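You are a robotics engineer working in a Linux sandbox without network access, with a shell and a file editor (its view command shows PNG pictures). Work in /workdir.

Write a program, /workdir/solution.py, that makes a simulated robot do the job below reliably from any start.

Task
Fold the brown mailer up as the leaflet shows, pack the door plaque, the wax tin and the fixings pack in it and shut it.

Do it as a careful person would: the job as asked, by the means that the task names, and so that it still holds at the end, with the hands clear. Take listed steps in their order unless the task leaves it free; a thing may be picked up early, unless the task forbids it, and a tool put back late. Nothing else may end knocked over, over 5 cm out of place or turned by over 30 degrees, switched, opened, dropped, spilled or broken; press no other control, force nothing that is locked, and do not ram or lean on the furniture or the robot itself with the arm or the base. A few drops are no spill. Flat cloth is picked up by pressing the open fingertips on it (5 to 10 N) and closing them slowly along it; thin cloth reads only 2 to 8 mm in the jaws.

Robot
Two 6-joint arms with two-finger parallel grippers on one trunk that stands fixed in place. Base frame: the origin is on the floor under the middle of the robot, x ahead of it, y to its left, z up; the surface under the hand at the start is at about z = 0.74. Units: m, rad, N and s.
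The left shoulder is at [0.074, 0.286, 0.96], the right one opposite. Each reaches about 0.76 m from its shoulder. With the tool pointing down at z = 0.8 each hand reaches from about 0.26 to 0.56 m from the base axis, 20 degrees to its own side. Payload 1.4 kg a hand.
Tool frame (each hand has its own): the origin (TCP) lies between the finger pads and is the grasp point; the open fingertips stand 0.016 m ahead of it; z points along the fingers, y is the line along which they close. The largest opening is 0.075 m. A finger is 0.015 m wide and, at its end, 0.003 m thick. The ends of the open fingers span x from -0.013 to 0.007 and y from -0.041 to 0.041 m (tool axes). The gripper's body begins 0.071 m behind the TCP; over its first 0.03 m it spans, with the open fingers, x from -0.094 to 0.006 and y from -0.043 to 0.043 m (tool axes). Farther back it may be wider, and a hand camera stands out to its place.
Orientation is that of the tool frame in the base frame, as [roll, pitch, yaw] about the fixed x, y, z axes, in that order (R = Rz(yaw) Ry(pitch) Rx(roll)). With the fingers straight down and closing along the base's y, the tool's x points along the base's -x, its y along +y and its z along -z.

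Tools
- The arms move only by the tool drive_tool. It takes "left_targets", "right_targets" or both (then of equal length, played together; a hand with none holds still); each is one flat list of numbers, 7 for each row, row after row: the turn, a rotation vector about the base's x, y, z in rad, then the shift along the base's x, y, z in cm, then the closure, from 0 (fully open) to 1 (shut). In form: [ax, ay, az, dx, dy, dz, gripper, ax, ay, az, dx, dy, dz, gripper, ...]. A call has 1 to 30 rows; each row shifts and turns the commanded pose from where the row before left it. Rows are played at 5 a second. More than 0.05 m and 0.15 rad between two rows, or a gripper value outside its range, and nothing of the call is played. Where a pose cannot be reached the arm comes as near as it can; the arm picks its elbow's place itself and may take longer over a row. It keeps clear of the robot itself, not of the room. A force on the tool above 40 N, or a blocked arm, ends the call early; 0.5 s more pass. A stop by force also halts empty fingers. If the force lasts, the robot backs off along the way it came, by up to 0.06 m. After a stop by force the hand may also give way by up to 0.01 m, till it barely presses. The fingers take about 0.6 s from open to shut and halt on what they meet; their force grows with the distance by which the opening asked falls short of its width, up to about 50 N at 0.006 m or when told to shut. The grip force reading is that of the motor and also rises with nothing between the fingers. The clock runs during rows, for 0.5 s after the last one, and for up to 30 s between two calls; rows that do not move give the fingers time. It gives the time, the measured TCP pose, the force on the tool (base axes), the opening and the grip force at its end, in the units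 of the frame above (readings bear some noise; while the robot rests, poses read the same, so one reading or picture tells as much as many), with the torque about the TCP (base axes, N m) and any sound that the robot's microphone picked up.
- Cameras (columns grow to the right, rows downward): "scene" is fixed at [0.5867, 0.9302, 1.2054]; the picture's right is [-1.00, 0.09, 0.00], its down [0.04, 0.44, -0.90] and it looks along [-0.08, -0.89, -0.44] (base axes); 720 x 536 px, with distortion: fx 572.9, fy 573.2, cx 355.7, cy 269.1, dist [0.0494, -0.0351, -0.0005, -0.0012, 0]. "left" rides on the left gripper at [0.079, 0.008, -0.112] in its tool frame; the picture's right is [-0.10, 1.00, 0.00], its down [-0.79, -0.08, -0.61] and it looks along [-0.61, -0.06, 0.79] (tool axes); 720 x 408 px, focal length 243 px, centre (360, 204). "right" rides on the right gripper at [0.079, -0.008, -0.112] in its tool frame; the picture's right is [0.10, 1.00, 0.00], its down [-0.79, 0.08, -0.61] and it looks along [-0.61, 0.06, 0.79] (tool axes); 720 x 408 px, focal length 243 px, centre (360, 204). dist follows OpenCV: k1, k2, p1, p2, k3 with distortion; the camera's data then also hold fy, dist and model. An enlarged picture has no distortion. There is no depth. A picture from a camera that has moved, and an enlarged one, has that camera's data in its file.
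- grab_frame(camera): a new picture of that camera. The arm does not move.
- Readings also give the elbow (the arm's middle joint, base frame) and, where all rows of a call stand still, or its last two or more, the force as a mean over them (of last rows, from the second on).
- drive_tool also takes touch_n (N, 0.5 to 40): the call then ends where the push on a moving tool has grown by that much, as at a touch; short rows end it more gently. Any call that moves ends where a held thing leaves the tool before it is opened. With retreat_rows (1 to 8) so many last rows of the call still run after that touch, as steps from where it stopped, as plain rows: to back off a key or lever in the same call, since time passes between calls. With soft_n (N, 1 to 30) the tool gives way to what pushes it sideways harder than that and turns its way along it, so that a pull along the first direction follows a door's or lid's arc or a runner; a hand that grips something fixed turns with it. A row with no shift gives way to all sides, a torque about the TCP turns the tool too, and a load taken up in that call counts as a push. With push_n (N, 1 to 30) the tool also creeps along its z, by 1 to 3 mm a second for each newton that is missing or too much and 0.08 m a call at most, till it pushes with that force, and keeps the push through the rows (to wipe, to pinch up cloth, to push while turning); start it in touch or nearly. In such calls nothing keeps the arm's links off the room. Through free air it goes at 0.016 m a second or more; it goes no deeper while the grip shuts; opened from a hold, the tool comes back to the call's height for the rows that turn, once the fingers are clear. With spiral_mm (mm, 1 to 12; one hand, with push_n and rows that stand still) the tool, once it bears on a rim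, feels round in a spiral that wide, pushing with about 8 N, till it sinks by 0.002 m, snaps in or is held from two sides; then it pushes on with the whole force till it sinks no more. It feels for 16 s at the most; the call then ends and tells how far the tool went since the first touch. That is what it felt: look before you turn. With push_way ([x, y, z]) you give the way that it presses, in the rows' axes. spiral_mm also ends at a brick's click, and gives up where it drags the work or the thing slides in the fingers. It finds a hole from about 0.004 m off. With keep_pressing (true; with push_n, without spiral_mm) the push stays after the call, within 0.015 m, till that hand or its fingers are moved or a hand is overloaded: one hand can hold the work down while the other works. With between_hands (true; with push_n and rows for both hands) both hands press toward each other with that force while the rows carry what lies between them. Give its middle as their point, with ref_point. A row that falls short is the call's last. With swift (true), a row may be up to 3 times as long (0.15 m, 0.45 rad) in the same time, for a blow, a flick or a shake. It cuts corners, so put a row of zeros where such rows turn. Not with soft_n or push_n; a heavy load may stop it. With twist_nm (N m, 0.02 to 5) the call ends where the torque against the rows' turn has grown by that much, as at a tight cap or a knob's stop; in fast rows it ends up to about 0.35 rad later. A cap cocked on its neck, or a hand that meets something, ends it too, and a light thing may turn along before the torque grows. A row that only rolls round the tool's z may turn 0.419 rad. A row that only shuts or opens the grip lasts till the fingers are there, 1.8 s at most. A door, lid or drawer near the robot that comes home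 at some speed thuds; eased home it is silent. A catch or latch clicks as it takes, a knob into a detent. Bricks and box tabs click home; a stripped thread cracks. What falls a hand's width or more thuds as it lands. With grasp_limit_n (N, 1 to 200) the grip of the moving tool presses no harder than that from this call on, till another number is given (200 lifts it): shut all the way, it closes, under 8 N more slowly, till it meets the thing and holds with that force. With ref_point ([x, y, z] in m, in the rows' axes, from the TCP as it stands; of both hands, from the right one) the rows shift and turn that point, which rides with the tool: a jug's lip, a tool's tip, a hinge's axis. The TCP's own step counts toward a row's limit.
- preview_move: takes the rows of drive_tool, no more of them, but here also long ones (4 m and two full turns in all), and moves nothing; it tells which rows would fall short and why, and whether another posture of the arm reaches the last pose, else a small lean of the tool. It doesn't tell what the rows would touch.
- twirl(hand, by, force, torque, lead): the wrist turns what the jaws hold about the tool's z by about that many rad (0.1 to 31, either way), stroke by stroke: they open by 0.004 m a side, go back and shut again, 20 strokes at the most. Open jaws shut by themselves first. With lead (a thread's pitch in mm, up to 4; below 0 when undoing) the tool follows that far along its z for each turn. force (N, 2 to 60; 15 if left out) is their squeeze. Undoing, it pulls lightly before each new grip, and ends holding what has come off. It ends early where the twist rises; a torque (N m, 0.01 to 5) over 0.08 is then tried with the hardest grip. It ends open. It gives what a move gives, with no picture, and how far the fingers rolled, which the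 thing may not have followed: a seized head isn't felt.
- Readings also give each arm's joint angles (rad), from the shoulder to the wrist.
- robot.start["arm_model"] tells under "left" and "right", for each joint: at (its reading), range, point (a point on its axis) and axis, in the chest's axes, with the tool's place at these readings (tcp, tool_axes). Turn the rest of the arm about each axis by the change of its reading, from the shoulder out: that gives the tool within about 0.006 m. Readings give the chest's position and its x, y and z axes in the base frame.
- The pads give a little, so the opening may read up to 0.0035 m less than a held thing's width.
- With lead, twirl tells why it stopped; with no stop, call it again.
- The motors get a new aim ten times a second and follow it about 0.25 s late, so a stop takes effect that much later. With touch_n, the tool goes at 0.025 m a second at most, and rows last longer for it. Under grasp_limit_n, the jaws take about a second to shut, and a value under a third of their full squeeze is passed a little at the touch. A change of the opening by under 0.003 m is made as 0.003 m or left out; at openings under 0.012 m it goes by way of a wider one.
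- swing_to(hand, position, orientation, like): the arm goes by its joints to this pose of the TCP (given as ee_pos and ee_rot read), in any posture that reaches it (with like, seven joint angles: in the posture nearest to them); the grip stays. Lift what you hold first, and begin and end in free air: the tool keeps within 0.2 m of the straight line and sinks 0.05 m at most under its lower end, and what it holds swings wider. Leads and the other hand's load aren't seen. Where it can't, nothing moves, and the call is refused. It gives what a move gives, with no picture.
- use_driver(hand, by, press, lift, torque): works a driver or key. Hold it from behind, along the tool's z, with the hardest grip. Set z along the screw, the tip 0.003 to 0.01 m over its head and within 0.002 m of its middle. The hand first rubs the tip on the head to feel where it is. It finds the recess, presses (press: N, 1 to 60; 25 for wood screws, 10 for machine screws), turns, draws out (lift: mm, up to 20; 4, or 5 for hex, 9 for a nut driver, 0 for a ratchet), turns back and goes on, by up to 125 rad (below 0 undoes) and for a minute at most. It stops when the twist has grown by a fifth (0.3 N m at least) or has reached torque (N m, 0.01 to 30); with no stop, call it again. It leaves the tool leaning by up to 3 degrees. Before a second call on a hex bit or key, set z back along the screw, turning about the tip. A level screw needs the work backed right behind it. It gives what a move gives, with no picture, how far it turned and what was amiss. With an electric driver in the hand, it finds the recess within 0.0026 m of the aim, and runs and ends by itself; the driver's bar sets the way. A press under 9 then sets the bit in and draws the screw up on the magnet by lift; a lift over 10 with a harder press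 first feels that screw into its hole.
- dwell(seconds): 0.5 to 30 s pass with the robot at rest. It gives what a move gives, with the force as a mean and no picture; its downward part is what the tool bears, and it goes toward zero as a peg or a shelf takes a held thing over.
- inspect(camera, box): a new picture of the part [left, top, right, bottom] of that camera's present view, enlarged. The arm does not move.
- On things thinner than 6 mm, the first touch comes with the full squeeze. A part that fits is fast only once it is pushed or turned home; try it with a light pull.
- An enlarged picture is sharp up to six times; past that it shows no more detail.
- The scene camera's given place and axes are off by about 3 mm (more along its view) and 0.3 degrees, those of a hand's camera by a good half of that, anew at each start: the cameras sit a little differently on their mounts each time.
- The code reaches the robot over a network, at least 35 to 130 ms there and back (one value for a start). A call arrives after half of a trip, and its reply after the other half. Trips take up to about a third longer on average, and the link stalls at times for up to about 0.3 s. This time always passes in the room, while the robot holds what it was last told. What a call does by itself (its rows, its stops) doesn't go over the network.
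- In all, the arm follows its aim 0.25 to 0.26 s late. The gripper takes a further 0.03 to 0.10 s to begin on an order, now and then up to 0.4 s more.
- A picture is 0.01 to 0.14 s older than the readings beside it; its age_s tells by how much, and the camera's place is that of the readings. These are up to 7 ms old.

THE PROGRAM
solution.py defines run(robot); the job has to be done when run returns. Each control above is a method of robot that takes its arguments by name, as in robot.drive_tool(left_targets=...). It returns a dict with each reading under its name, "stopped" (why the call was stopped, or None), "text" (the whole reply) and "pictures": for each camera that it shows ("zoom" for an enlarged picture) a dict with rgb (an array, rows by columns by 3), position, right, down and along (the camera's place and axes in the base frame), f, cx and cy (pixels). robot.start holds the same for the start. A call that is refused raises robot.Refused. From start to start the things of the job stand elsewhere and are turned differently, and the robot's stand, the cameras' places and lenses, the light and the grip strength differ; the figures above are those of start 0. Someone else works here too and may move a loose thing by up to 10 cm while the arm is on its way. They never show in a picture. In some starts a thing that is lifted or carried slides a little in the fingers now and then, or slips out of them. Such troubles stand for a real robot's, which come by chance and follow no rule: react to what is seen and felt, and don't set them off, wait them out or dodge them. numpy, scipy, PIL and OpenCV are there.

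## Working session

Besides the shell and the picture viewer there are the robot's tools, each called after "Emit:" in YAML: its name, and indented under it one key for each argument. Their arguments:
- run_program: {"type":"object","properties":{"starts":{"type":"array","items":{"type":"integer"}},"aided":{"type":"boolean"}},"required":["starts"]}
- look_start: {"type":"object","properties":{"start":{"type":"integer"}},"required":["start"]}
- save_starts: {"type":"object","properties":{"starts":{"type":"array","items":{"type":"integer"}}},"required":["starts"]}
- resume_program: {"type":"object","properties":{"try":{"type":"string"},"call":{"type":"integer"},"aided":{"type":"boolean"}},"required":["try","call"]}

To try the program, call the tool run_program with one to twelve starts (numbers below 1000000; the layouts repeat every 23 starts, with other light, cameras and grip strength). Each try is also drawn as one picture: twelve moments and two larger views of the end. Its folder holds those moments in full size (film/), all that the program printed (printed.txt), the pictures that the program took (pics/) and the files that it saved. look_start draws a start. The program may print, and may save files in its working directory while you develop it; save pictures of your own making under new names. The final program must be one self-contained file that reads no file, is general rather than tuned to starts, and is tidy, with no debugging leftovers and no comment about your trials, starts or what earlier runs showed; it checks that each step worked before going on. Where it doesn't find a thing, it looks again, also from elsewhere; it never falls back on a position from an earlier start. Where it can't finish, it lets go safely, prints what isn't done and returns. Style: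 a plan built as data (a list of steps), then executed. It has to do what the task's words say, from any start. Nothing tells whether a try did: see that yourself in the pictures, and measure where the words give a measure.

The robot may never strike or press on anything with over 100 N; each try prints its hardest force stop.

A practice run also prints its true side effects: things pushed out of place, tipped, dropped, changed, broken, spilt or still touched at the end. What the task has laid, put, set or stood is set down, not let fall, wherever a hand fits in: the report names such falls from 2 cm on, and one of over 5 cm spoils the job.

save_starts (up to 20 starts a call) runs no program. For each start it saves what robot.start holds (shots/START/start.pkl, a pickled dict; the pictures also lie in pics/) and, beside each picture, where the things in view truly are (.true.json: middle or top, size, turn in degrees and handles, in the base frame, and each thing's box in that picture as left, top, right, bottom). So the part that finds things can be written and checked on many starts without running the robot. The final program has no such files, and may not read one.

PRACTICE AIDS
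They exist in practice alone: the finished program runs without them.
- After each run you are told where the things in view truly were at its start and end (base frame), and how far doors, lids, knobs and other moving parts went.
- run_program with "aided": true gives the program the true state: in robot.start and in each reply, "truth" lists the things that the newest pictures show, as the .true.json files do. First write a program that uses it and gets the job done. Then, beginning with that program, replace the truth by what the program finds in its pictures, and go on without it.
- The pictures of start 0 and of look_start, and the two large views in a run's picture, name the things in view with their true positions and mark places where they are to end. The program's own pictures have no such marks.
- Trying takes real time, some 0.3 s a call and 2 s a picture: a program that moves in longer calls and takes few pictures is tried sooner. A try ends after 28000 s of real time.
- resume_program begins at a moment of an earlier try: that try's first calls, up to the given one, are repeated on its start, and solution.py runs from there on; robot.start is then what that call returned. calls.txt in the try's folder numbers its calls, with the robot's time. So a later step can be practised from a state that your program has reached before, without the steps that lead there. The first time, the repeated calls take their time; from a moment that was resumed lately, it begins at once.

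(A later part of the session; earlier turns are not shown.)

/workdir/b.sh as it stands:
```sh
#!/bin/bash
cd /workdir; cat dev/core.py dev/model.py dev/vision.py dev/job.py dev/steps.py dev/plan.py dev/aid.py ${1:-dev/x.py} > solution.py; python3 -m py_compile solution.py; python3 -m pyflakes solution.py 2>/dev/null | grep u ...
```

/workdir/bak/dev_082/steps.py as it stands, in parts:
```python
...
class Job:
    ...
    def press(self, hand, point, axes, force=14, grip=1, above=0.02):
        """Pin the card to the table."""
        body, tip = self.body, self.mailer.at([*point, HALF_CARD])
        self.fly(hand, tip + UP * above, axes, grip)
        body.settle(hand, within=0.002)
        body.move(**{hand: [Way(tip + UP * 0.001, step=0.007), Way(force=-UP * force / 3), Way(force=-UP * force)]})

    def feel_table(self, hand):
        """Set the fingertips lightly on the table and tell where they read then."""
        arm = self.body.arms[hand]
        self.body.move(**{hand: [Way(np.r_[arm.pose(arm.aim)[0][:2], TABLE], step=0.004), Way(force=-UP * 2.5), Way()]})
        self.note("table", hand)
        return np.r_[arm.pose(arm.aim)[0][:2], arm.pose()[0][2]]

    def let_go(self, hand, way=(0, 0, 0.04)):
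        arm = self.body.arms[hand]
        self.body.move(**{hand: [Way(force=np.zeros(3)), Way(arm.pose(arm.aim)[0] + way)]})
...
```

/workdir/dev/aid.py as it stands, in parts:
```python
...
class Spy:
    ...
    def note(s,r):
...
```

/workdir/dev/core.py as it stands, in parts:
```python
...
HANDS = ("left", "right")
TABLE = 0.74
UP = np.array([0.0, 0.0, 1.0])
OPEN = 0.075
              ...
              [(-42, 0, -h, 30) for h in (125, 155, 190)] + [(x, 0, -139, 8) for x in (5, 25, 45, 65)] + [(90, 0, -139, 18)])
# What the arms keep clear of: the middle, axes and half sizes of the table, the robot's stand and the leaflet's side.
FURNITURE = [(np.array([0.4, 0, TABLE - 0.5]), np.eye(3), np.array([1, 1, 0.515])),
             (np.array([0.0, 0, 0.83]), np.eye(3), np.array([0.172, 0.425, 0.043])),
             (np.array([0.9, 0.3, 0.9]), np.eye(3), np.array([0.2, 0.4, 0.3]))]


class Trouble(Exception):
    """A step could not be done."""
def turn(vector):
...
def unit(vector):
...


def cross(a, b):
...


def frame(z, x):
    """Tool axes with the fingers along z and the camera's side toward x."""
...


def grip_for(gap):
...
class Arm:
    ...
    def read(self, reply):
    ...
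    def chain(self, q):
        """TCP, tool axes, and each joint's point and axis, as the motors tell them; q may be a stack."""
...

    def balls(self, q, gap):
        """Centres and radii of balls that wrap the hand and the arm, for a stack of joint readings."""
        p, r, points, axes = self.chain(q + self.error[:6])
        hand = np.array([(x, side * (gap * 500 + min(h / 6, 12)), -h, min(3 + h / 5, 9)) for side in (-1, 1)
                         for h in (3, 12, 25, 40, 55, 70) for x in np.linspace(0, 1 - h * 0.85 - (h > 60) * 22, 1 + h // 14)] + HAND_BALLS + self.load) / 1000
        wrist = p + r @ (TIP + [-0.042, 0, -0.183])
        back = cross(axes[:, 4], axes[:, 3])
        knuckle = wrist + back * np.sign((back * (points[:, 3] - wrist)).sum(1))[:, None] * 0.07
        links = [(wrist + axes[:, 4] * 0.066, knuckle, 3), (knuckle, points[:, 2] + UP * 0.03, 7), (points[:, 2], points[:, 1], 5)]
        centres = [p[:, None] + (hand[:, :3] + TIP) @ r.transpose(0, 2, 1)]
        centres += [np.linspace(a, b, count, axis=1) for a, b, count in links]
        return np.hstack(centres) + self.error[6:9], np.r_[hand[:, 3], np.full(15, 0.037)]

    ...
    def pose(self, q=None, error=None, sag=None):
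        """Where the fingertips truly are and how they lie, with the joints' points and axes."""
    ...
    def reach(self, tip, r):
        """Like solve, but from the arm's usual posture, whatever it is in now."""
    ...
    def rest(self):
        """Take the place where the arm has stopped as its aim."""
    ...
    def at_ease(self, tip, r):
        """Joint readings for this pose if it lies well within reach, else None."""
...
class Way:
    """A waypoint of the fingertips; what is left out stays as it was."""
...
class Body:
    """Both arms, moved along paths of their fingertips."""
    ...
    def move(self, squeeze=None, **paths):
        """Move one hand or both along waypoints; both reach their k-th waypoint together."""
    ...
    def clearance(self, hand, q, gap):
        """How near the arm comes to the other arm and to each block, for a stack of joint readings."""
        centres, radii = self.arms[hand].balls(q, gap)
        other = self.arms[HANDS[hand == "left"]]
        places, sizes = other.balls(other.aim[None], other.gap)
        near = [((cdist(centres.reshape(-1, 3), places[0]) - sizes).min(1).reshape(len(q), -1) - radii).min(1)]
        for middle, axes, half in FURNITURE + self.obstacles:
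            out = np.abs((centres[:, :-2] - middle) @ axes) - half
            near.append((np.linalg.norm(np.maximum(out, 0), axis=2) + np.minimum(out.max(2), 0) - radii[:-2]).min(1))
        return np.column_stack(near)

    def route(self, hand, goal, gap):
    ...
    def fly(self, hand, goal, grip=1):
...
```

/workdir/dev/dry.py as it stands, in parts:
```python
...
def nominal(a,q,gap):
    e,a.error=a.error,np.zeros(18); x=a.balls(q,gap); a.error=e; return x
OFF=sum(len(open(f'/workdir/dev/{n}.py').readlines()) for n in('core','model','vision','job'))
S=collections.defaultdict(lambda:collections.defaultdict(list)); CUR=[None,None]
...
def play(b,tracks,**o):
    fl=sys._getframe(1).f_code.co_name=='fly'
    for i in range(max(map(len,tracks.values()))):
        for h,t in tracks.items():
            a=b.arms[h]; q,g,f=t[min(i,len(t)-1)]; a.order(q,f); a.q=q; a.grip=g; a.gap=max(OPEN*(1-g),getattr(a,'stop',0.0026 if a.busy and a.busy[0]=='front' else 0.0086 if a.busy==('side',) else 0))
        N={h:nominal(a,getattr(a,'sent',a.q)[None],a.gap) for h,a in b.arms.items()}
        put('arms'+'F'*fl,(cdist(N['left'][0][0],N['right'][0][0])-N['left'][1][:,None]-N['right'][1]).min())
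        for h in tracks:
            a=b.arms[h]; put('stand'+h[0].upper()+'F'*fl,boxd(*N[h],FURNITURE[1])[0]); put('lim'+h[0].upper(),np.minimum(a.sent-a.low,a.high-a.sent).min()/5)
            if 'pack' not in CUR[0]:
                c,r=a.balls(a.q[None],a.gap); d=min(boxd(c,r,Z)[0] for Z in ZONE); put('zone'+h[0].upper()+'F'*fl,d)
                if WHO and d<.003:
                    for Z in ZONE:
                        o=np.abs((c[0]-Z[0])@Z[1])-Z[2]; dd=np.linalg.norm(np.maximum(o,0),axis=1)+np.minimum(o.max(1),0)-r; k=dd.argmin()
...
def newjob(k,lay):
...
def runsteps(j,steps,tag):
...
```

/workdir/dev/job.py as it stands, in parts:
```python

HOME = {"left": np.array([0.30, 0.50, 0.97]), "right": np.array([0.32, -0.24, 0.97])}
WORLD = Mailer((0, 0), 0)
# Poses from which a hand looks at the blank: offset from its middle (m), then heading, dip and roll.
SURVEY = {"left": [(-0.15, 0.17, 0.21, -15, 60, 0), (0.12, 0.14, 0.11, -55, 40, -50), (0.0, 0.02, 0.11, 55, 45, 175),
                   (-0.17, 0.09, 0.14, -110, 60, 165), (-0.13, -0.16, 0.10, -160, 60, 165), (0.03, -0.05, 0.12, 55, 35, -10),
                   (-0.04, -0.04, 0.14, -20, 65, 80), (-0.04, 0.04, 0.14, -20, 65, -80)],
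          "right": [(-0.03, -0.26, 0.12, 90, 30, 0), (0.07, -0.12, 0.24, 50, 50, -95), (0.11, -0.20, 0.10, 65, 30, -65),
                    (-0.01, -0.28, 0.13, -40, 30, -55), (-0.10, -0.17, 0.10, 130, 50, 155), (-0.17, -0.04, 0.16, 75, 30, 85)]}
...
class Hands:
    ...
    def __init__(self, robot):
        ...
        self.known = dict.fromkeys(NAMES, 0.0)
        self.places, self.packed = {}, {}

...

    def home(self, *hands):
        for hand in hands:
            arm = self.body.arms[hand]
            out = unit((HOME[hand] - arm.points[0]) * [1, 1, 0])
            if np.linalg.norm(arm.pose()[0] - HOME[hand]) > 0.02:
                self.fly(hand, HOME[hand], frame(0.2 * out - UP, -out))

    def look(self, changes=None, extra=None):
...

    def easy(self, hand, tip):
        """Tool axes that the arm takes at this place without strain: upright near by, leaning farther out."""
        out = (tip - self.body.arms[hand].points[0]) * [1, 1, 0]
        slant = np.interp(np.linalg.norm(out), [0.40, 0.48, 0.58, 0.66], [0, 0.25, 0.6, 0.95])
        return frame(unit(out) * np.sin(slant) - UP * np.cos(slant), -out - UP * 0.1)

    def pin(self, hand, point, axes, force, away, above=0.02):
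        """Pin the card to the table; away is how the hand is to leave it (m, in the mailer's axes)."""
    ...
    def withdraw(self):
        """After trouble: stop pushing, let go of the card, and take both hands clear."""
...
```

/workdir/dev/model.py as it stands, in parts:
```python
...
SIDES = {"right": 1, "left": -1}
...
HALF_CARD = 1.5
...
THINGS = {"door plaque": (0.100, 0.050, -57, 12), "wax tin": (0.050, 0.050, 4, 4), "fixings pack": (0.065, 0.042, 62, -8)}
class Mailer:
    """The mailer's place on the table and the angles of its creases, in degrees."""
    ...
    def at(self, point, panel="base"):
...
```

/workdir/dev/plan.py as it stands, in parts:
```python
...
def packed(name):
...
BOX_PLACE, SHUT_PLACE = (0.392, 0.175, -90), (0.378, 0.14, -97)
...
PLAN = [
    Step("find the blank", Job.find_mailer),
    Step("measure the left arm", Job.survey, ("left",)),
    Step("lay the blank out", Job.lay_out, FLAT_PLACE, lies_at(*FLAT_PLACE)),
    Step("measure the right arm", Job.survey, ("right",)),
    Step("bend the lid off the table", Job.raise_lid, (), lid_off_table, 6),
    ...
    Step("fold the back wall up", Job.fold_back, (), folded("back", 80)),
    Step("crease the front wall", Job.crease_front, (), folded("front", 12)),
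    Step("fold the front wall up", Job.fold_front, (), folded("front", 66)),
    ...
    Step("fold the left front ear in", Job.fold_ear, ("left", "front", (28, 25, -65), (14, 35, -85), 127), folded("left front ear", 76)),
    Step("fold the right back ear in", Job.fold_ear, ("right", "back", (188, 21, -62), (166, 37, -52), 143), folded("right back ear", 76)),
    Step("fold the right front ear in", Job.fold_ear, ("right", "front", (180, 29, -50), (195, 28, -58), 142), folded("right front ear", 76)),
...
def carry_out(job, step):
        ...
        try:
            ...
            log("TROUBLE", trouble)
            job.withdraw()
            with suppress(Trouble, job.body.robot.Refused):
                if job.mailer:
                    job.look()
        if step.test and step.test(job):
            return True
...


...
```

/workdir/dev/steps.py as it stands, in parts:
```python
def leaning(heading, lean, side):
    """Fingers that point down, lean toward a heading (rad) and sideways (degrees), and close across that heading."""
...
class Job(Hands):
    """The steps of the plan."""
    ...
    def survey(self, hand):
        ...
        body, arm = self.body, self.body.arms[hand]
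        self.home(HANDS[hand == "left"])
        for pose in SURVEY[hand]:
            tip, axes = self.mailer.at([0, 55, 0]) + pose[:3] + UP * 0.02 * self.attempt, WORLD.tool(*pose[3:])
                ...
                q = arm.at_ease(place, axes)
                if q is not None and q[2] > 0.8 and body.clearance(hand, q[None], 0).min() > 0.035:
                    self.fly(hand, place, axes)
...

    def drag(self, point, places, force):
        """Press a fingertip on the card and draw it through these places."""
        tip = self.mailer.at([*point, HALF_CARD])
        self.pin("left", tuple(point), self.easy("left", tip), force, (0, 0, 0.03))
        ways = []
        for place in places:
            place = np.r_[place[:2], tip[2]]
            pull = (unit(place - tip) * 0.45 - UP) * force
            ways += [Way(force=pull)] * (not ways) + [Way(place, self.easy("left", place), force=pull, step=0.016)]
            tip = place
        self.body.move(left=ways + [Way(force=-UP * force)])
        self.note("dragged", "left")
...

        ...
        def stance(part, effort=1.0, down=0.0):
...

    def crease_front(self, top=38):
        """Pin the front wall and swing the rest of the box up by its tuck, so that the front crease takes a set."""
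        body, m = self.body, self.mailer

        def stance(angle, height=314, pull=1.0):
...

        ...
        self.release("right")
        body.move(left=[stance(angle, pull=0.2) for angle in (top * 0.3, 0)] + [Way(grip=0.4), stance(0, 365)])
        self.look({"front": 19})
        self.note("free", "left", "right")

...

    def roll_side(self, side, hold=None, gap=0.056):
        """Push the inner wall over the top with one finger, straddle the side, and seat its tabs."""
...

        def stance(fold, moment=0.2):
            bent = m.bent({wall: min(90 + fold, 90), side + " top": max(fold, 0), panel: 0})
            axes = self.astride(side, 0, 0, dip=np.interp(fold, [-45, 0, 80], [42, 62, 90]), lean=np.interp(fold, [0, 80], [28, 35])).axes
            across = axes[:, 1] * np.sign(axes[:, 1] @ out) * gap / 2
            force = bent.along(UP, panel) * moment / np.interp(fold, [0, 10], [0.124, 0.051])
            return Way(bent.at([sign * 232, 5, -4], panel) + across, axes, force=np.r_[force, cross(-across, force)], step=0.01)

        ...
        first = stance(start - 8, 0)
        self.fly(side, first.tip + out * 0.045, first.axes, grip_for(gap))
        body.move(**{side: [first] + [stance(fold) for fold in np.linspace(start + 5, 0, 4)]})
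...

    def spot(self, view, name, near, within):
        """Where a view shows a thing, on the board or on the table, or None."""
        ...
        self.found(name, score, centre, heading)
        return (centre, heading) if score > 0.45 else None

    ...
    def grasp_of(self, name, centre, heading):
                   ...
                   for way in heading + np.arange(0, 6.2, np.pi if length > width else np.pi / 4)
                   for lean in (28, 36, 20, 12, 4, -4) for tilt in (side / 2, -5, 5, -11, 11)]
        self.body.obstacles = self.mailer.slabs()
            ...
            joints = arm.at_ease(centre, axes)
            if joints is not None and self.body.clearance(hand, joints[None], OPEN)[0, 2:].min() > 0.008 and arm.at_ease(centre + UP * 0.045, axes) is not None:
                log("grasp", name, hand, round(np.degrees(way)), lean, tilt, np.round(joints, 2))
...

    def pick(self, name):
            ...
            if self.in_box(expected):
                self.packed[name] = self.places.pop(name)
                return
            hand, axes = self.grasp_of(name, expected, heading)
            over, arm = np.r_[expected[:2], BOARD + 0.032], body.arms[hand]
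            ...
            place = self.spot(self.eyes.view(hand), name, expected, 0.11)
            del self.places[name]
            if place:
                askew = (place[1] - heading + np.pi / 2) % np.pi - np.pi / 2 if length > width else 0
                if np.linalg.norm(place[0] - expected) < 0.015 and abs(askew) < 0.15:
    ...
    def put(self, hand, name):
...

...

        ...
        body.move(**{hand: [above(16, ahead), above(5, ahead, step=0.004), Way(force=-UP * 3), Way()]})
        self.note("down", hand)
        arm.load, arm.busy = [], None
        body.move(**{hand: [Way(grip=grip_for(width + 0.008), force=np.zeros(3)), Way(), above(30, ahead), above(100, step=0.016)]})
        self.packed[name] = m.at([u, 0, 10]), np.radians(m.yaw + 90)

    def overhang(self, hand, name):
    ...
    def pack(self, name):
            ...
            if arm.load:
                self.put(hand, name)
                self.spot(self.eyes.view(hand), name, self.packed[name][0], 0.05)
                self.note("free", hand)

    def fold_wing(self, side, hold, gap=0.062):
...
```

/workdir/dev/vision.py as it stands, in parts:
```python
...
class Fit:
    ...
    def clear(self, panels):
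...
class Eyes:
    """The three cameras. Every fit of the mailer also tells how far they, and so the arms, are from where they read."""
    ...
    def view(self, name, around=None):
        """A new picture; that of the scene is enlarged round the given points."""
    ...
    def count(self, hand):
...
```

```bash
cd /workdir && sed -n '132p;551p' dev/steps.py; grep -A14 '== bend the lid' runs/084_start32/log.txt | cut -c1-220 | head -24; for s in 27 28 30 31 33; do grep -A7 '== bend the lid' runs/084_start$s/log.txt | grep -E 'held|yield' | cut -c1-170 | head -2; done
```

```text
        body.move(left=[stance(1, 0.6), rest, Way(rest.tip + out * 0.02), Way(rest.tip + out * 0.02 + UP * 0.03)])
        body.move(right=[stance(angle, moment=0.26) for angle in sweep(start, top, 21)])
== bend the lid off the table 
   !#124 right hand out of reach, approached as far as the arm can: row 6 (row 6: the arm would meet the robot's body; short by 0.022 m and 0.07 rad)
TROUBLE a pose was out of reach
   see#133 0.72 s173/211 l40/54 r50/92  err [0,-2] 0.1 
== bend the lid off the table 1
   !#137 right hand out of reach, approached as far as the arm can: row 7 (row 7: the arm would meet the robot's body; short by 0.034 m and 0.105 rad)
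TROUBLE a pose was out of reach
   see#146 0.71 s171/210 l40/53 r50/92  err [0,-1] 0.0 
== bend the lid off the table 2
   !#152 right hand out of reach, approached as far as the arm can: row 6 (row 6: the arm would meet the robot's body; short by 0.006 m and 0.017 rad)
TROUBLE a pose was out of reach
   see#161 0.72 s171/210 l40/53 r51/92  err [0,-1] 0.1 
== bend the lid off the table 3
   !#165 right hand out of reach, approached as far as the arm can: row 7 (row 7: the arm would meet the robot's body; short by 0.03 m and 0.087 rad)
TROUBLE a pose was out of reach
   see#174 0.72 s170/209 l39/53 r51/92  err [-1,-1] 0.0 
== bend the lid off the table 4
   !#181 right hand out of reach, approached as far as the arm can: row 6 (row 6: the arm would meet the robot's body; short by 0.015 m and 0.052 rad)
TROUBLE a pose was out of reach
   see#190 0.72 s171/210 l39/53 r52/92  err [-1,-1] 0.0 
== bend the lid off the table 5
   !#195 right hand out of reach, approached as far as the arm can: row 6 (row 6: the arm would meet the robot's body; short by 0.011 m and 0.035 rad)
TROUBLE a pose was out of reach
   see#204 0.72 s169/208 l39/52 r52/92  err [-1,-1] 0.1 
#114 t172 yield L[-46,284,68] e[9,0,-18] F[0,9,3] gap75.0/0N |  | 408,193,-25.1  
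#116 t179 held L[-46,268,103] e[9,6,-16] F[-1,10,3] gap75.0/1N R[-35,-33,-7] e[0,-8,-9] F[-1,-6,20] |  | 408,193,-25.1  
#155 t230 yield L[-52,282,75] e[3,-1,-11] F[-1,8,1] gap74.9/0N |  | 408,188,-24.3  
#157 t237 held L[-52,262,108] e[3,0,-11] F[-1,9,3] gap74.9/1N R[-42,-32,-6] e[-7,-7,-9] F[-1,-6,20] |  | 408,188,-24.3  
#163 t248 yield L[-53,279,80] e[2,-4,-6] F[1,10,2] gap75.0/0N |  | 407,189,-23.7  
#165 t255 held L[-53,257,114] e[2,-4,-5] F[1,10,5] gap75.0/0N R[-39,-31,-5] e[-4,-6,-7] F[-1,-7,22] |  | 407,189,-23.7  
#143 t209 yield L[-52,284,70] e[3,1,-16] F[-1,8,1] gap75.1/4N |  | 409,191,-25.9  
#145 t216 held L[-52,267,105] e[3,5,-14] F[-1,10,3] gap75.1/4N R[-39,-33,-6] e[-4,-7,-9] F[-2,-5,21] |  | 409,191,-25.9  
#142 t216 yield L[-53,282,75] e[2,-1,-11] F[-1,10,1] gap75.0/1N |  | 404,182,-25.4  
#144 t223 held L[-53,262,107] e[2,0,-12] F[0,10,3] gap75.0/0N R[-42,-30,-5] e[-6,-6,-8] F[0,-6,22] |  | 404,182,-25.4  
```

```bash
cd /workdir && python3 - <<'E'
def sub(path, pairs):
    s=open(path).read()
    for a,b in pairs:
        assert s.count(a)==1,(path,a,s.count(a))
        s=s.replace(a,b)
    open(path,'w').write(s)
sub('dev/core.py',[
('''# What the arms keep clear of: the middle, axes and half sizes of the table, the robot's stand and the leaflet's side.
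FURNITURE = [(np.array([0.4, 0, TABLE - 0.5]), np.eye(3), np.array([1, 1, 0.515])),
             (np.array([0.0, 0, 0.83]), np.eye(3), np.array([0.172, 0.425, 0.043])),
             (np.array([0.9, 0.3, 0.9]), np.eye(3), np.array([0.2, 0.4, 0.3]))]
''','''# Blocks that the arms keep clear of, each as its middle, axes and half sizes: the robot's stand and shoulders;
# the table, the side where the things lie and the side where the leaflet stands.
ROBOT = [((0, 0, 0.83), np.eye(3), (0.172, 0.425, 0.043))] + [((0.074, y, 0.9), np.eye(3), (0.055, 0.055, 0.08)) for y in (0.286, -0.286)]
FURNITURE = [((0.4, 0, TABLE - 0.5), np.eye(3), (1, 1, 0.515)), ((0.42, -0.3, TABLE), np.eye(3), (0.22, 0.31, 0.033)),
             ((0.9, 0.3, 0.9), np.eye(3), (0.2, 0.4, 0.3)), ROBOT[0]]
'''),
('''    def balls(self, q, gap):
        """Centres and radii of balls that wrap the hand and the arm, for a stack of joint readings."""
        p, r, points, axes = self.chain(q + self.error[:6])
''','''    def balls(self, q, gap, as_read=False):
        """Centres and radii of balls that wrap the hand and the arm, for a stack of joint readings."""
        error = self.error * (not as_read)
        p, r, points, axes = self.chain(q + error[:6])
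'''),
("return np.hstack(centres) + self.error[6:9],","return np.hstack(centres) + error[6:9],"),
('''        """How near the arm comes to the other arm and to each block, for a stack of joint readings."""
        centres, radii = self.arms[hand].balls(q, gap)
        other = self.arms[HANDS[hand == "left"]]
        places, sizes = other.balls(other.aim[None], other.gap)
        near = [((cdist(centres.reshape(-1, 3), places[0]) - sizes).min(1).reshape(len(q), -1) - radii).min(1)]
        for middle, axes, half in FURNITURE + self.obstacles:
            out = np.abs((centres[:, :-2] - middle) @ axes) - half
            near.append((np.linalg.norm(np.maximum(out, 0), axis=2) + np.minimum(out.max(2), 0) - radii[:-2]).min(1))
        return np.column_stack(near)
''','''        """How near the arm comes to the other arm, to each block and to itself, for a stack of joint readings.

        The robot judges nearness to itself by its readings, so that is reckoned without the corrections."""
        arm, other = self.arms[hand], self.arms[HANDS[hand == "left"]]
        (true, radii), read = arm.balls(q, gap), arm.balls(q, gap, True)[0]
        places, sizes = other.balls(other.aim[None], other.gap)
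        near = [((cdist(true.reshape(-1, 3), places[0]) - sizes).min(1).reshape(len(q), -1) - radii).min(1)]
        for centres, blocks in ((true, FURNITURE + self.obstacles), (read, ROBOT)):
            for middle, axes, half in blocks:
                out = np.abs((centres[:, :-2] - middle) @ axes) - half
                near.append((np.linalg.norm(np.maximum(out, 0), axis=2) + np.minimum(out.max(2), 0) - radii[:-2]).min(1))
        apart = np.linalg.norm(read[:, :-15, None] - read[:, None, -5:], axis=3).min(2)
        return np.column_stack(near + [(apart - radii[:-15]).min(1) - 0.06])
'''),
])
sub('dev/job.py',[
('''    def easy(self, hand, tip):
        """Tool axes that the arm takes at this place without strain: upright near by, leaning farther out."""
        out = (tip - self.body.arms[hand].points[0]) * [1, 1, 0]
        slant = np.interp(np.linalg.norm(out), [0.40, 0.48, 0.58, 0.66], [0, 0.25, 0.6, 0.95])
        return frame(unit(out) * np.sin(slant) - UP * np.cos(slant), -out - UP * 0.1)
''','''    def easy(self, hand, tip, roll=0.0):
        """Tool axes that the arm takes at this place without strain: upright near by, leaning farther out."""
        out = (tip - self.body.arms[hand].points[0]) * [1, 1, 0]
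        slant = np.interp(np.linalg.norm(out), [0.17, 0.27, 0.40, 0.48, 0.58, 0.66], [-0.25, 0, 0, 0.25, 0.6, 0.95])
        return frame(unit(out) * np.sin(slant) - UP * np.cos(slant), -out - UP * 0.1) @ turn(UP * roll)
'''),
('''HOME = {"left": np.array([0.30, 0.50, 0.97]), "right": np.array([0.32, -0.24, 0.97])}
''','''HOME = {"left": np.array([0.30, 0.50, 0.97]), "right": np.array([0.32, -0.24, 0.97])}
ASIDE = {"left": HOME["left"], "right": np.array([0.2, -0.6, 0.97])}
'''),
('''    def home(self, *hands):
        for hand in hands:
            arm = self.body.arms[hand]
            out = unit((HOME[hand] - arm.points[0]) * [1, 1, 0])
            if np.linalg.norm(arm.pose()[0] - HOME[hand]) > 0.02:
                self.fly(hand, HOME[hand], frame(0.2 * out - UP, -out))
''','''    def home(self, *hands, places=HOME):
        for hand in hands:
            arm = self.body.arms[hand]
            out = unit((places[hand] - arm.points[0]) * [1, 1, 0])
            if np.linalg.norm(arm.pose()[0] - places[hand]) > 0.02:
                self.fly(hand, places[hand], frame(0.2 * out - UP, -out))
'''),
])
sub('dev/steps.py',[
('''        tip = self.mailer.at([*point, HALF_CARD])
        self.pin("left", tuple(point), self.easy("left", tip), force, (0, 0, 0.03))
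        ways = []
        for place in places:
            place = np.r_[place[:2], tip[2]]
            pull = (unit(place - tip) * 0.45 - UP) * force
            ways += [Way(force=pull)] * (not ways) + [Way(place, self.easy("left", place), force=pull, step=0.016)]
            tip = place
''','''        body, tip = self.body, self.mailer.at([*point, HALF_CARD])
        places, body.obstacles = [np.r_[place[:2], tip[2]] for place in places], []

        def room(roll):
            joints = [body.arms["left"].reach(place + UP * 0.015, self.easy("left", place, roll))[0] for place in [tip] + places]
            return min(body.clearance("left", np.array(joints), 0)[:, 3:].min(), 0.025)

        roll, ways = max((0, 0.8, -0.8, 1.5, -1.5), key=room), []
        self.pin("left", tuple(point), self.easy("left", tip, roll), force, (0, 0, 0.03))
        for place in places:
            pull = (unit(place - tip) * 0.45 - UP) * force
            ways += [Way(force=pull)] * (not ways) + [Way(place, self.easy("left", place, roll), force=pull, step=0.016)]
            tip = place
'''),
("        self.body.move(left=ways + [Way(force=-UP * force)])","        body.move(left=ways + [Way(force=-UP * force)])"),
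("        body.move(left=[stance(1, 0.6), rest, Way(rest.tip + out * 0.02), Way(rest.tip + out * 0.02 + UP * 0.03)])",
 "        body.move(left=[stance(1, 0.6), rest, Way(rest.tip + out * 0.02, frame(-UP + 0.1 * out, axes[:, 0])), Way(rest.tip + out * 0.02 + UP * 0.03)])"),
('''    def crease_front(self, top=38):
        """Pin the front wall and swing the rest of the box up by its tuck, so that the front crease takes a set."""
''','''    def crease_front(self, place, top=38):
        """Pin the front wall and swing the box up by its tuck, so that the front crease takes a set; set it down at place."""
'''),
('''        body.move(left=[stance(angle, pull=0.2) for angle in (top * 0.3, 0)] + [Way(grip=0.4), stance(0, 365)])
''','''        body.move(left=[stance(angle, pull=0.2) for angle in (top * 0.3, 0)])
        m = self.mailer = Mailer(place, m.yaw, m.angles)
        body.move(left=[stance(0), Way(), Way(grip=0.4), stance(0, 365)])
'''),
("self.body.clearance(hand, joints[None], OPEN)[0, 2:].min()","self.body.clearance(hand, joints[None], OPEN)[0, 3:].min()"),
('''            self.home(HANDS[hand == "left"])
            self.fly(hand, over''','''            self.home(HANDS[hand == "left"], places=ASIDE)
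            self.fly(hand, over'''),
("        self.home(HANDS[hand == \"left\"])\n        for pose in SURVEY[hand]:","        self.home(HANDS[hand == \"left\"])\n        for pose in SURVEY[hand]:"),
("if q is not None and q[2] > 0.8 and","if q is not None and 0.8 < q[2] < 2.35 and"),
('''        def stance(fold, moment=0.2):
            bent =''','''        def stance(fold, moment=0.2):
            gap = np.interp(fold, [-45, -10], [0.025, 0.056])
            bent ='''),
("def roll_side(self, side, hold=None, gap=0.056):","def roll_side(self, side, hold=None):"),
("panel) + across, axes, force=np.r_[force, cross(-across, force)], step=0.01)","panel) + across, axes, grip_for(gap), np.r_[force, cross(-across, force)], 0.01)"),
("self.fly(side, first.tip + out * 0.045, first.axes, grip_for(gap))","self.fly(side, first.tip + out * 0.045, first.axes, first.grip)"),
])
sub('dev/plan.py',[
("(188, 21, -62), (166, 37, -52)","(181, 30, -66), (166, 37, -52)"),
('Job.crease_front, (), folded','Job.crease_front, ((0.425, 0.23),), folded'),
])
sub('dev/dry.py',[("FURNITURE[1])","ROBOT[0])"),("""    e,a.error=a.error,np.zeros(18); x=a.balls(q,gap); a.error=e; return x""","    return a.balls(q,gap,True)")])
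E
time python3 dev/dry.py 4 'bend the lid' 'hands clear' WHO=1
```

```text
bend the lid off the table limL:1/1 missL137:4/15
fold the back wall up      zoneR:9/10 limL:5/6
crease the front wall      zoneR:10/12
fold the front wall up     zoneR:0/0
fold the left back ear in  limL:6/6
fold the left front ear in limL:5/19
fold the right front ear i standRF:4/12 zoneRF:3/3 zoneR:-3/-3
raise the right side wall  zoneR:4/5
raise the left side wall   limL:9/31
roll the left inner wall d standL:11/14
fold the left wing         limL:6/6
fold the tuck              limR:1/1 missR559:9/13
shut the lid               limL:6/11
fold the front wall up 43 69 0 [380.  -0. 788.] 15.0 [396.  80. 740.] 6 0
fold the right front ear in 53 69 -3 [377.  17. 784.] 18.0 [304. 162. 765.] 1 0
real	1m27.937s
user	1m28.002s
sys	0m0.096s
```

```bash
cd /workdir && cat > dev/dry2.py <<'E'
__name__='x'
exec(open('/workdir/dev/dry.py').read())
mode=sys.argv[1]; lays=eval(sys.argv[2])
def spot(j,view,name,near,within):
    t=j.T[name]; return np.array(t['centre'])+j.shift_.get(name,0),np.radians(t['yaw'])
Job.spot=spot; Eyes.view=lambda *a:None; Job.overhang=lambda *a:0.0
def log(*a):
    if a[0]=='grasp' and (a[2]=='left' or a[4]!=28): G.append(' '.join(map(str,a[1:6])))
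_mv=Body.move
def move(b,squeeze=None,**p):
    if squeeze==14: b.arms[next(iter(p))].stop=THINGS[CUR[0][9:]][1]
    _mv(b,squeeze,**p)
    for a in b.arms.values():
        if a.grip<1: a.stop=0
Body.move=move
for k in lays:
    j=newjob(k,k%23); CUR[:]='',{}; G=[]; S.clear(); t=time.time()
    if mode=='lay':
        j.mailer,m=None,j.mailer; j.home(*HANDS); j.mailer=m
        runsteps(j,PLAN[1:4],f'k{k}'); G=[j.eyes.count(h) for h in HANDS]
    else:
        j.shift_={n:np.r_[j.rng.uniform(-.07,.07,2),0]*(k>=23) for n in THINGS}
        j.known=dict(j.known,front=88,back=88,**{f'{s} {p}':v for s in SIDES for p,v in(('outer',89),('top',81),('inner',99),('front ear',90),('back ear',90))})
        j.mailer=Mailer(BOX_PLACE[:2],BOX_PLACE[2],j.known); j.home(*HANDS)
        if not runsteps(j,[s for s in PLAN if s.action==Job.pack],f'k{k}'): print({n:spot(j,0,n,0,0)[0] for n in THINGS})
    print(k,f'{time.time()-t:.0f}s',G,*[f"{n[:4]}.{n.split()[-1][:4]}:{x}={min(v):.0f}" for n,d in S.items() for x,v in d.items() if min(v)<8 and not x.startswith('zone')])
E
python3 dev/dry2.py lay 'range(23)' > /tmp/a.txt 2>&1 & python3 dev/dry2.py pack 'range(23)' > /tmp/b.txt 2>&1; wait; cat /tmp/a.txt /tmp/b.txt
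```

```text
0 1s [7, 6]
1 2s [7, 6]
2 2s [7, 6]
3 2s [6, 5]
4 1s [7, 6]
5 2s [6, 6]
6 3s [7, 6]
7 3s [5, 6]
8 2s [7, 5]
9 2s [6, 6]
10 2s [7, 6]
11 2s [7, 6]
12 3s [7, 5]
13 2s [7, 6]
14 2s [7, 6]
15 3s [7, 6]
16 2s [7, 6]
17 2s [7, 6]
18 3s [7, 6]
19 2s [7, 5]
20 2s [7, 5]
21 2s [7, 6]
22 2s [6, 5]
0 9s ['fixings pack right 8 20 -4.0'] pack.plaq:limR=5
1 9s [] pack.plaq:limR=5
2 4s [] pack.plaq:limR=5 pack.plaq:missR483=6 pack.plaq:missR486=5
3 5s ['door plaque right 7 12 6.0', 'fixings pack right 359 12 -4.0']
4 8s ['door plaque right 1 20 6.0', 'fixings pack right 353 20 -4.0'] pack.plaq:limR=5
5 8s [] pack.plaq:limR=5
k6 pack the fixings pack TROUBLE the fixings pack is out of reach
{'door plaque': array([ 0.39, -0.3 ,  0.77]), 'wax tin': array([ 0.31, -0.3 ,  0.77]), 'fixings pack': array([ 0.23, -0.29,  0.77])}
6 10s [] pack.plaq:limR=5
7 10s ['door plaque right 87 4 11'] pack.plaq:limR=5
8 5s ['fixings pack right 265 12 -4.0'] pack.plaq:limR=5
9 5s ['door plaque right -27 4 6.0'] pack.plaq:standR=7
10 9s [] pack.plaq:limR=5
11 8s [] pack.plaq:limR=5
12 8s ['fixings pack left -19 28 -4.0'] pack.plaq:limR=5
13 5s [] pack.plaq:limR=5 pack.plaq:missR483=6 pack.plaq:missR486=5
14 5s [] pack.plaq:limR=5
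15 9s ['door plaque right 18 12 6.0', 'fixings pack right 10 -4 -4.0'] pack.plaq:limR=5 pack.plaq:standR=4
16 9s ['door plaque right -20 4 6.0'] pack.plaq:limR=5
17 8s [] pack.plaq:limR=5
18 9s ['door plaque right 82 20 6.0'] pack.plaq:limR=5
k19 pack the door plaque TROUBLE the door plaque is out of reach
{'door plaque': array([ 0.23, -0.1 ,  0.77]), 'wax tin': array([ 0.3 , -0.08,  0.77]), 'fixings pack': array([ 0.38, -0.07,  0.77])}
19 1s []
20 6s ['door plaque left -156 28 11', 'wax tin right -69 36 2.0', 'fixings pack right 16 12 -4.0']
21 4s []
22 8s ['fixings pack right 11 12 -4.0'] pack.plaq:limR=5
```

```bash
cd /workdir && cat > dev/d4.py <<'E'
__name__='x'
exec(open('/workdir/dev/dry.py').read())
for lay,name in((19,'door plaque'),(6,'fixings pack'),(7,'door plaque')):
  for k in range(5):
    j=newjob(k,lay); t=j.T[name]; c=np.array(t['centre']); L,W=THINGS[name][:2]; out=[]
    for hand in HANDS:
        a=j.body.arms[hand]; best=[]
        for way in np.radians(t['yaw'])+np.array([0,np.pi]):
            for lean in(44,36,28,20,12,4,-4,-12):
                for tilt in(-14,-7,0,7,14):
                    q=a.at_ease(c,leaning(way,lean,tilt))
                    if q is not None:
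                        cl=j.body.clearance(hand,q[None],W+.018)[0,3:]; best.append((round(cl.min()*1000),int(cl.argmin()),round(np.degrees(way)),lean,tilt))
        out+=[hand,sorted(best)[::-1][:3]]
    print(lay,k,c[:2].round(3),*out)
E
python3 dev/d4.py
```

```text
19 0 [ 0.23 -0.1 ] left [(15, 1, -77, 4, -14), (15, 1, -77, -4, -14), (14, 1, -77, 12, -14)] right [(17, 1, 103, 36, 14), (16, 1, 103, 28, 14), (16, 1, -77, -12, -14)]
19 1 [ 0.23 -0.1 ] left [(10, 2, -77, -4, -14), (9, 2, -77, 4, -14), (8, 2, -77, 12, -14)] right [(18, 1, 103, 44, 14), (16, 2, 103, 36, 14), (13, 2, -77, -12, -14)]
19 2 [ 0.23 -0.1 ] left [(11, 2, -77, 4, -14), (11, 2, -77, -4, -14), (10, 2, -77, 12, -14)] right [(16, 2, 103, 44, 14), (14, 2, 103, 36, 14), (11, 2, -77, -4, -14)]
19 3 [ 0.23 -0.1 ] left [(14, 1, -77, 4, -14), (14, 1, -77, -4, -14), (12, 1, -77, 12, -14)] right [(12, 2, 103, 36, 14), (11, 2, -77, -12, -14), (10, 2, 103, 28, 14)]
19 4 [ 0.23 -0.1 ] left [(16, 1, -77, -4, -14), (15, 1, -77, 4, -14), (14, 1, -77, 12, -14)] right [(16, 2, 103, 44, 14), (14, 2, 103, 36, 14), (13, 2, 103, 28, 14)]
6 0 [ 0.23 -0.29] left [(26, 1, 260, 44, -14), (21, 1, 260, 44, -7), (8, 1, 260, 44, 0)] right [(25, 1, 80, -12, 14)]
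6 1 [ 0.23 -0.29] left [(19, 2, 260, 44, -14), (16, 2, 260, 44, -7), (14, 2, 260, 36, -7)] right [(24, 1, 80, -12, 14), (21, 2, 260, 28, -14)]
6 2 [ 0.23 -0.29] left [(20, 2, 260, 44, -14), (17, 2, 260, 44, -7), (15, 2, 260, 36, -7)] right [(24, 1, 80, -4, 14), (24, 1, 80, -12, 14), (19, 2, 260, 28, -14)]
6 3 [ 0.23 -0.29] left [(24, 1, 260, 44, -14), (19, 1, 260, 44, -7), (6, 1, 260, 44, 0)] right [(21, 2, 80, -12, 14)]
6 4 [ 0.23 -0.29] left [(26, 1, 260, 44, -14), (21, 1, 260, 44, -7), (18, 1, 260, 36, -7)] right [(21, 2, 80, -12, 14), (20, 2, 80, -4, 14)]
7 0 [ 0.23 -0.2 ] left [(17, 1, -93, 36, -14), (17, 1, -93, 28, -14), (17, 1, -93, 20, -14)] right [(17, 1, 87, 4, 14), (17, 1, 87, -4, 14), (16, 2, 87, -12, 14)]
7 1 [ 0.23 -0.2 ] left [(11, 2, -93, 36, -14), (11, 2, -93, 28, -14), (11, 2, -93, 20, -14)] right [(16, 1, 87, 4, 14), (16, 1, 87, -4, 14), (15, 2, 87, -12, 14)]
7 2 [ 0.23 -0.2 ] left [(12, 2, -93, 44, -14), (12, 2, -93, 36, -14), (12, 2, -93, 28, -14)] right [(16, 1, 87, 4, 14), (16, 1, 87, -4, 14), (14, 2, 87, -12, 14)]
7 3 [ 0.23 -0.2 ] left [(15, 1, -93, 36, -14), (15, 1, -93, 28, -14), (15, 1, -93, 20, -14)] right [(12, 2, 87, 4, 14), (12, 2, 87, -4, 14), (10, 2, 87, -12, 14)]
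7 4 [ 0.23 -0.2 ] left [(17, 1, -93, 36, -14), (17, 1, -93, 28, -14), (17, 1, -93, 20, -14)] right [(13, 2, 87, 4, 14), (13, 2, 87, -4, 14), (13, 2, 87, -12, 14)]
```

```bash
cd /workdir && for s in 27 28 29 30 31 33; do echo "--- $s"; grep -B4 -A3 'TROUBLE.*left the tool' runs/084_start$s/log.txt | cut -c1-190; done; grep -l 'left the tool' runs/08[23]*/log.txt
```

```text
--- 27
   thing#461 fixings pack 0.84 [348,-369,765]
#462 t853 board R[512,-31,20] e[0,-1,1] F[1,0,6] gap63.6/0N | front=89 back=89 lid=1 | 386,142,-90.8  
#464 t856 grasp R[511,-33,21] e[-1,-2,-1] F[1,1,-1] gap41.7/10N | front=89 back=89 lid=1 | 386,142,-90.8  
   !#465 stopped in row 5 (right hand): the held thing left the tool; the commanded pose is now the measured one
TROUBLE stopped in row 5 (right hand): the held thing left the tool; the commanded pose is now the measured one
   see#473 0.75 s182/217 r72/110  err [0,0] -0.0 
== pack the fixings pack 1
   see#475 0.75 s181/217 r73/110  err [0,0] 0.0 
--- 28
--- 29
   thing#413 door plaque 0.74 [388,-304,765]
#414 t758 board R[447,7,23] e[1,-1,2] F[0,-1,5] gap72.0/0N | front=90 back=88 lid=2 | 380,142,-90.0  
#416 t762 grasp R[447,5,25] e[1,-3,1] F[0,-1,0] gap50.1/10N | front=90 back=88 lid=2 | 380,142,-90.0  
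   !#417 stopped in row 5 (right hand): the held thing left the tool; the commanded pose is now the measured one
TROUBLE stopped in row 5 (right hand): the held thing left the tool; the commanded pose is now the measured one
   see#425 0.65 s159/222 r63/109  err [0,0] -0.0 
== pack the door plaque 1
   see#427 0.65 s159/224 r64/109  err [0,0] 0.1 
--- 30
--- 31
--- 33
   thing#436 wax tin 0.76 [445,-150,765]
#437 t820 board R[292,58,20] e[0,-1,1] F[0,0,5] gap72.2/0N | front=89 back=89 lid=1 | 396,144,-92.2  
#439 t824 grasp R[293,58,21] e[1,-2,0] F[0,1,0] gap48.3/13N | front=89 back=89 lid=1 | 396,144,-92.2  
   !#440 stopped in row 5 (right hand): the held thing left the tool; the commanded pose is now the measured one
TROUBLE stopped in row 5 (right hand): the held thing left the tool; the commanded pose is now the measured one
   see#448 0.66 s159/212 r59/107  err [0,0] -0.0 
== pack the wax tin 1
   see#450 0.67 s159/208 r59/107  err [0,0] 0.0 
runs/082_start36/log.txt
runs/083_start23/log.txt
```

```bash
cd /workdir && grep -B1 -h 'left the tool' runs/082_start36/log.txt runs/083_start23/log.txt | cut -c1-150 | head; grep -A22 '== pack the fixings pack 1' runs/084_start27/log.txt | cut -c1-150
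```

```text
#365 t661 82 R[112,5,79] e[17,-1,-4] F[4,1,4] gap55.8/1N | RFE=86 RBE=86 RO=59 RT=42 RI=7 LFE=90 LBE=90 LO=90 LT=80 LI=101 | 387,155,-89.7 tilt2 
   !#366 stopped in row 10 (right hand): the held thing left the tool; the commanded pose is now the measured one [] stopped in row 10 (right hand): t
--
#375 t709 grasp R[478,-13,25] e[-1,-2,0] F[0,1,-1] gap50.2/11N |  | 387,144,-90.0  
   !#376 stopped in row 5 (right hand): the held thing left the tool; the commanded pose is now the measured one
TROUBLE stopped in row 5 (right hand): the held thing left the tool; the commanded pose is now the measured one
== pack the fixings pack 1
   see#475 0.75 s181/217 r73/110  err [0,0] 0.0 
   thing#478 fixings pack 0.70 [352,-369,765]
grasp fixings pack right 348 20 -4.0 [-0.2  0.3  2.4  0.1  1.6 -0. ]
   thing#485 fixings pack 0.88 [350,-371,765]
#486 t884 board R[513,-31,20] e[-1,-2,1] F[1,-1,7] gap63.9/0N | front=89 back=89 lid=1 | 386,143,-90.8  
#488 t888 grasp R[513,-32,20] e[-1,-4,-1] F[0,1,0] gap41.7/8N | front=89 back=89 lid=1 | 386,143,-90.8  
#491 t895 over R[64,1,110] e[2,-1,-2] F[3,-2,0] gap41.7/8N | front=89 back=89 lid=1 | 386,143,-90.8  
overhang 0.81 4.0
#498 t904 down R[63,-3,10] e[1,-1,5] F[1,0,6] gap41.0/13N | front=89 back=89 lid=1 | 386,143,-90.8  
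   thing#500 fixings pack 0.88 [389,77,751]
#500 t907 free R[63,3,96] e[1,1,-4] F[-2,0,0] gap50.0/0N | front=89 back=89 lid=1 | 386,143,-90.8  
SAVED 500
== set the box straight 
   see#502 0.76 s169/212 r124/166  err [0,-3] 0.7 
#508 t918 grasp R[44,-69,52] e[-1,-2,-3] F[0,1,4] gap2.7/32N | front=89 back=89 lid=1 | 385,140,-90.2  
#509 t920 there R[47,-69,53] e[2,-2,-2] F[2,-1,-1] gap2.7/32N | front=89 back=89 lid=1 | 385,145,-88.0  
   see#511 0.68 s161/223 r59/92  err [0,-2] -1.1 
#511 t920 free R[47,-69,53] e[2,-2,-2] F[2,-1,-1] gap2.7/32N | front=90 back=89 | 385,143,-89.1  
SAVED 511
== fold the left wing 
   see#513 0.67 s158/221 r58/91  err [0,1] -0.1 
#516 t927 behind L[-145,118,130] e[1,-1,0] F[2,-3,0] gap62.1/0N | front=90 back=89 | 385,144,-89.2  
```

```bash
cd /workdir && cat > dev/sub.py <<'E'
def sub(path, pairs):
    s=open(path).read()
    for a,b in pairs:
        assert s.count(a)==1,(path,a,s.count(a))
        s=s.replace(a,b)
    open(path,'w').write(s)
E
python3 - <<'E'
exec(open('dev/sub.py').read())
sub('dev/steps.py',[
('''    def spot(self, view, name, near, within):''','''    def spot(self, view, name, near, within, least=0.45):'''),
("return (centre, heading) if score > 0.45 else None","return (centre, heading) if score > least else None"),
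("for lean in (28, 36, 20, 12, 4, -4) for tilt in (side / 2, -5, 5, -11, 11)]","for lean in range(-12, 45, 8) for tilt in (side / 2, -5, 5, -10, 10, -14, 14)]"),
("self.body.clearance(hand, joints[None], OPEN)[0, 3:].min() > 0.008","self.body.clearance(hand, joints[None], width + 0.022)[0, 3:].min() > 0.008"),
('''        self.note("down", hand)
        arm.load, arm.busy = [], None
''','''        self.note("down", hand)
        if abs(arm.gap - width) > 0.007:
            raise Trouble(f"the {name} has slipped out of the hand")
        arm.load, arm.busy = [], None
'''),
('''        self.packed[name] = m.at([u, 0, 10]), np.radians(m.yaw + 90)
''','''        if self.spot(self.eyes.view(hand), name, m.at([u, 0, 10]), 0.05, 0.25):
            self.packed.add(name)
        self.note("free", hand)

    def put_back(self):
        """Set a held thing down where it was taken."""
        for hand, arm in self.body.arms.items():
            if arm.load:
                _, _, tip, axes, _ = arm.busy
                self.fly(hand, tip + UP * 0.05, axes)
                self.body.move(**{hand: [Way(tip, step=0.006)]})
                arm.load, arm.busy = [], None
                self.body.move(**{hand: [Way(grip=grip_for(arm.gap + 0.015)), Way(), Way(tip + UP * 0.05)]})
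'''),
('''                self.put(hand, name)
                self.spot(self.eyes.view(hand), name, self.packed[name][0], 0.05)
                self.note("free", hand)
''','''                self.put(hand, name)
'''),
('''                self.packed[name] = self.places.pop(name)
                return
''','''                del self.places[name]
                return self.packed.add(name)
'''),
])
sub('dev/job.py',[("self.places, self.packed = {}, {}","self.places, self.packed = {}, set()")])
sub('dev/plan.py',[('''            job.withdraw()
            print("Not done''','''            with suppress(Trouble, job.body.robot.Refused):
                job.put_back()
            job.withdraw()
            print("Not done''')])
sub('dev/dry2.py',[("def spot(j,view,name,near,within):","def spot(j,view,name,near,within,least=0):")])
E
python3 dev/dry2.py pack '[6,7,19,12,20,15,9]+list(range(23,31))' > /tmp/a.txt 2>&1 & python3 dev/dry2.py pack 'range(31,46)' > /tmp/b.txt 2>&1; wait; cat /tmp/a.txt /tmp/b.txt | sed 's/pack.plaq:limR=5//' | cut -c1-260
```

```text
6 10s ['fixings pack right 260 20 -14'] 
7 10s ['door plaque right 87 4 10'] 
19 6s ['door plaque left -77 20 -14'] pack.plaq:standL=2
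12 7s [] 
20 7s ['door plaque left -156 28 10', 'wax tin right -69 36 2.0', 'fixings pack right 16 12 -4.0']
15 9s ['door plaque right 18 12 6.0', 'fixings pack right 10 -4 -4.0']  pack.plaq:standR=4
9 6s ['door plaque right -27 4 6.0'] pack.plaq:standR=7
23 9s ['door plaque right 16 20 6.0', 'fixings pack right 8 12 -4.0'] 
24 6s [] pack.plaq:missR483=5 pack.plaq:missR488=4
25 3s []
26 9s ['door plaque right 7 20 6.0', 'fixings pack right 359 12 -4.0']  pack.plaq:missR488=7
27 8s ['door plaque right 1 4 6.0', 'fixings pack right 353 20 -4.0']  pack.pack:standR=4
28 9s ['door plaque right 282 20 14'] 
29 12s ['fixings pack right 260 12 -5'] 
k30 pack the door plaque TROUBLE the door plaque is out of reach
{'door plaque': array([ 0.2 , -0.26,  0.77]), 'wax tin': array([ 0.29, -0.2 ,  0.77]), 'fixings pack': array([ 0.35, -0.2 ,  0.77])}
30 3s []
31 6s ['fixings pack left 265 28 -4.0']
32 8s ['door plaque right -27 20 6.0'] 
33 7s [] 
34 8s ['fixings pack right 90 36 -5'] 
35 6s [] pack.plaq:limR=6 pack.plaq:missR483=5 pack.plaq:missR488=4
36 4s ['fixings pack right 83 20 -4.0']
37 10s []  pack.plaq:missR488=7
38 13s ['door plaque right 18 4 6.0', 'wax tin right 15 -12 2.0', 'fixings pack right 10 4 -4.0'] 
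39 11s ['door plaque right -20 -12 6.0', 'fixings pack left -28 28 -4.0'] 
40 9s [] 
41 7s ['door plaque right 82 20 6.0'] 
42 3s ['wax tin right 100 20 2.0'] pack.tin:standR=4
43 8s ['door plaque right 24 20 6.0'] 
k44 pack the fixings pack TROUBLE the fixings pack is out of reach
{'door plaque': array([ 0.37, -0.2 ,  0.77]), 'wax tin': array([ 0.52, -0.15,  0.77]), 'fixings pack': array([ 0.64, -0.16,  0.77])}
44 12s [] 
45 8s [] 
```

```bash
cd /workdir && ./b.sh
```

```text
(no output)
```

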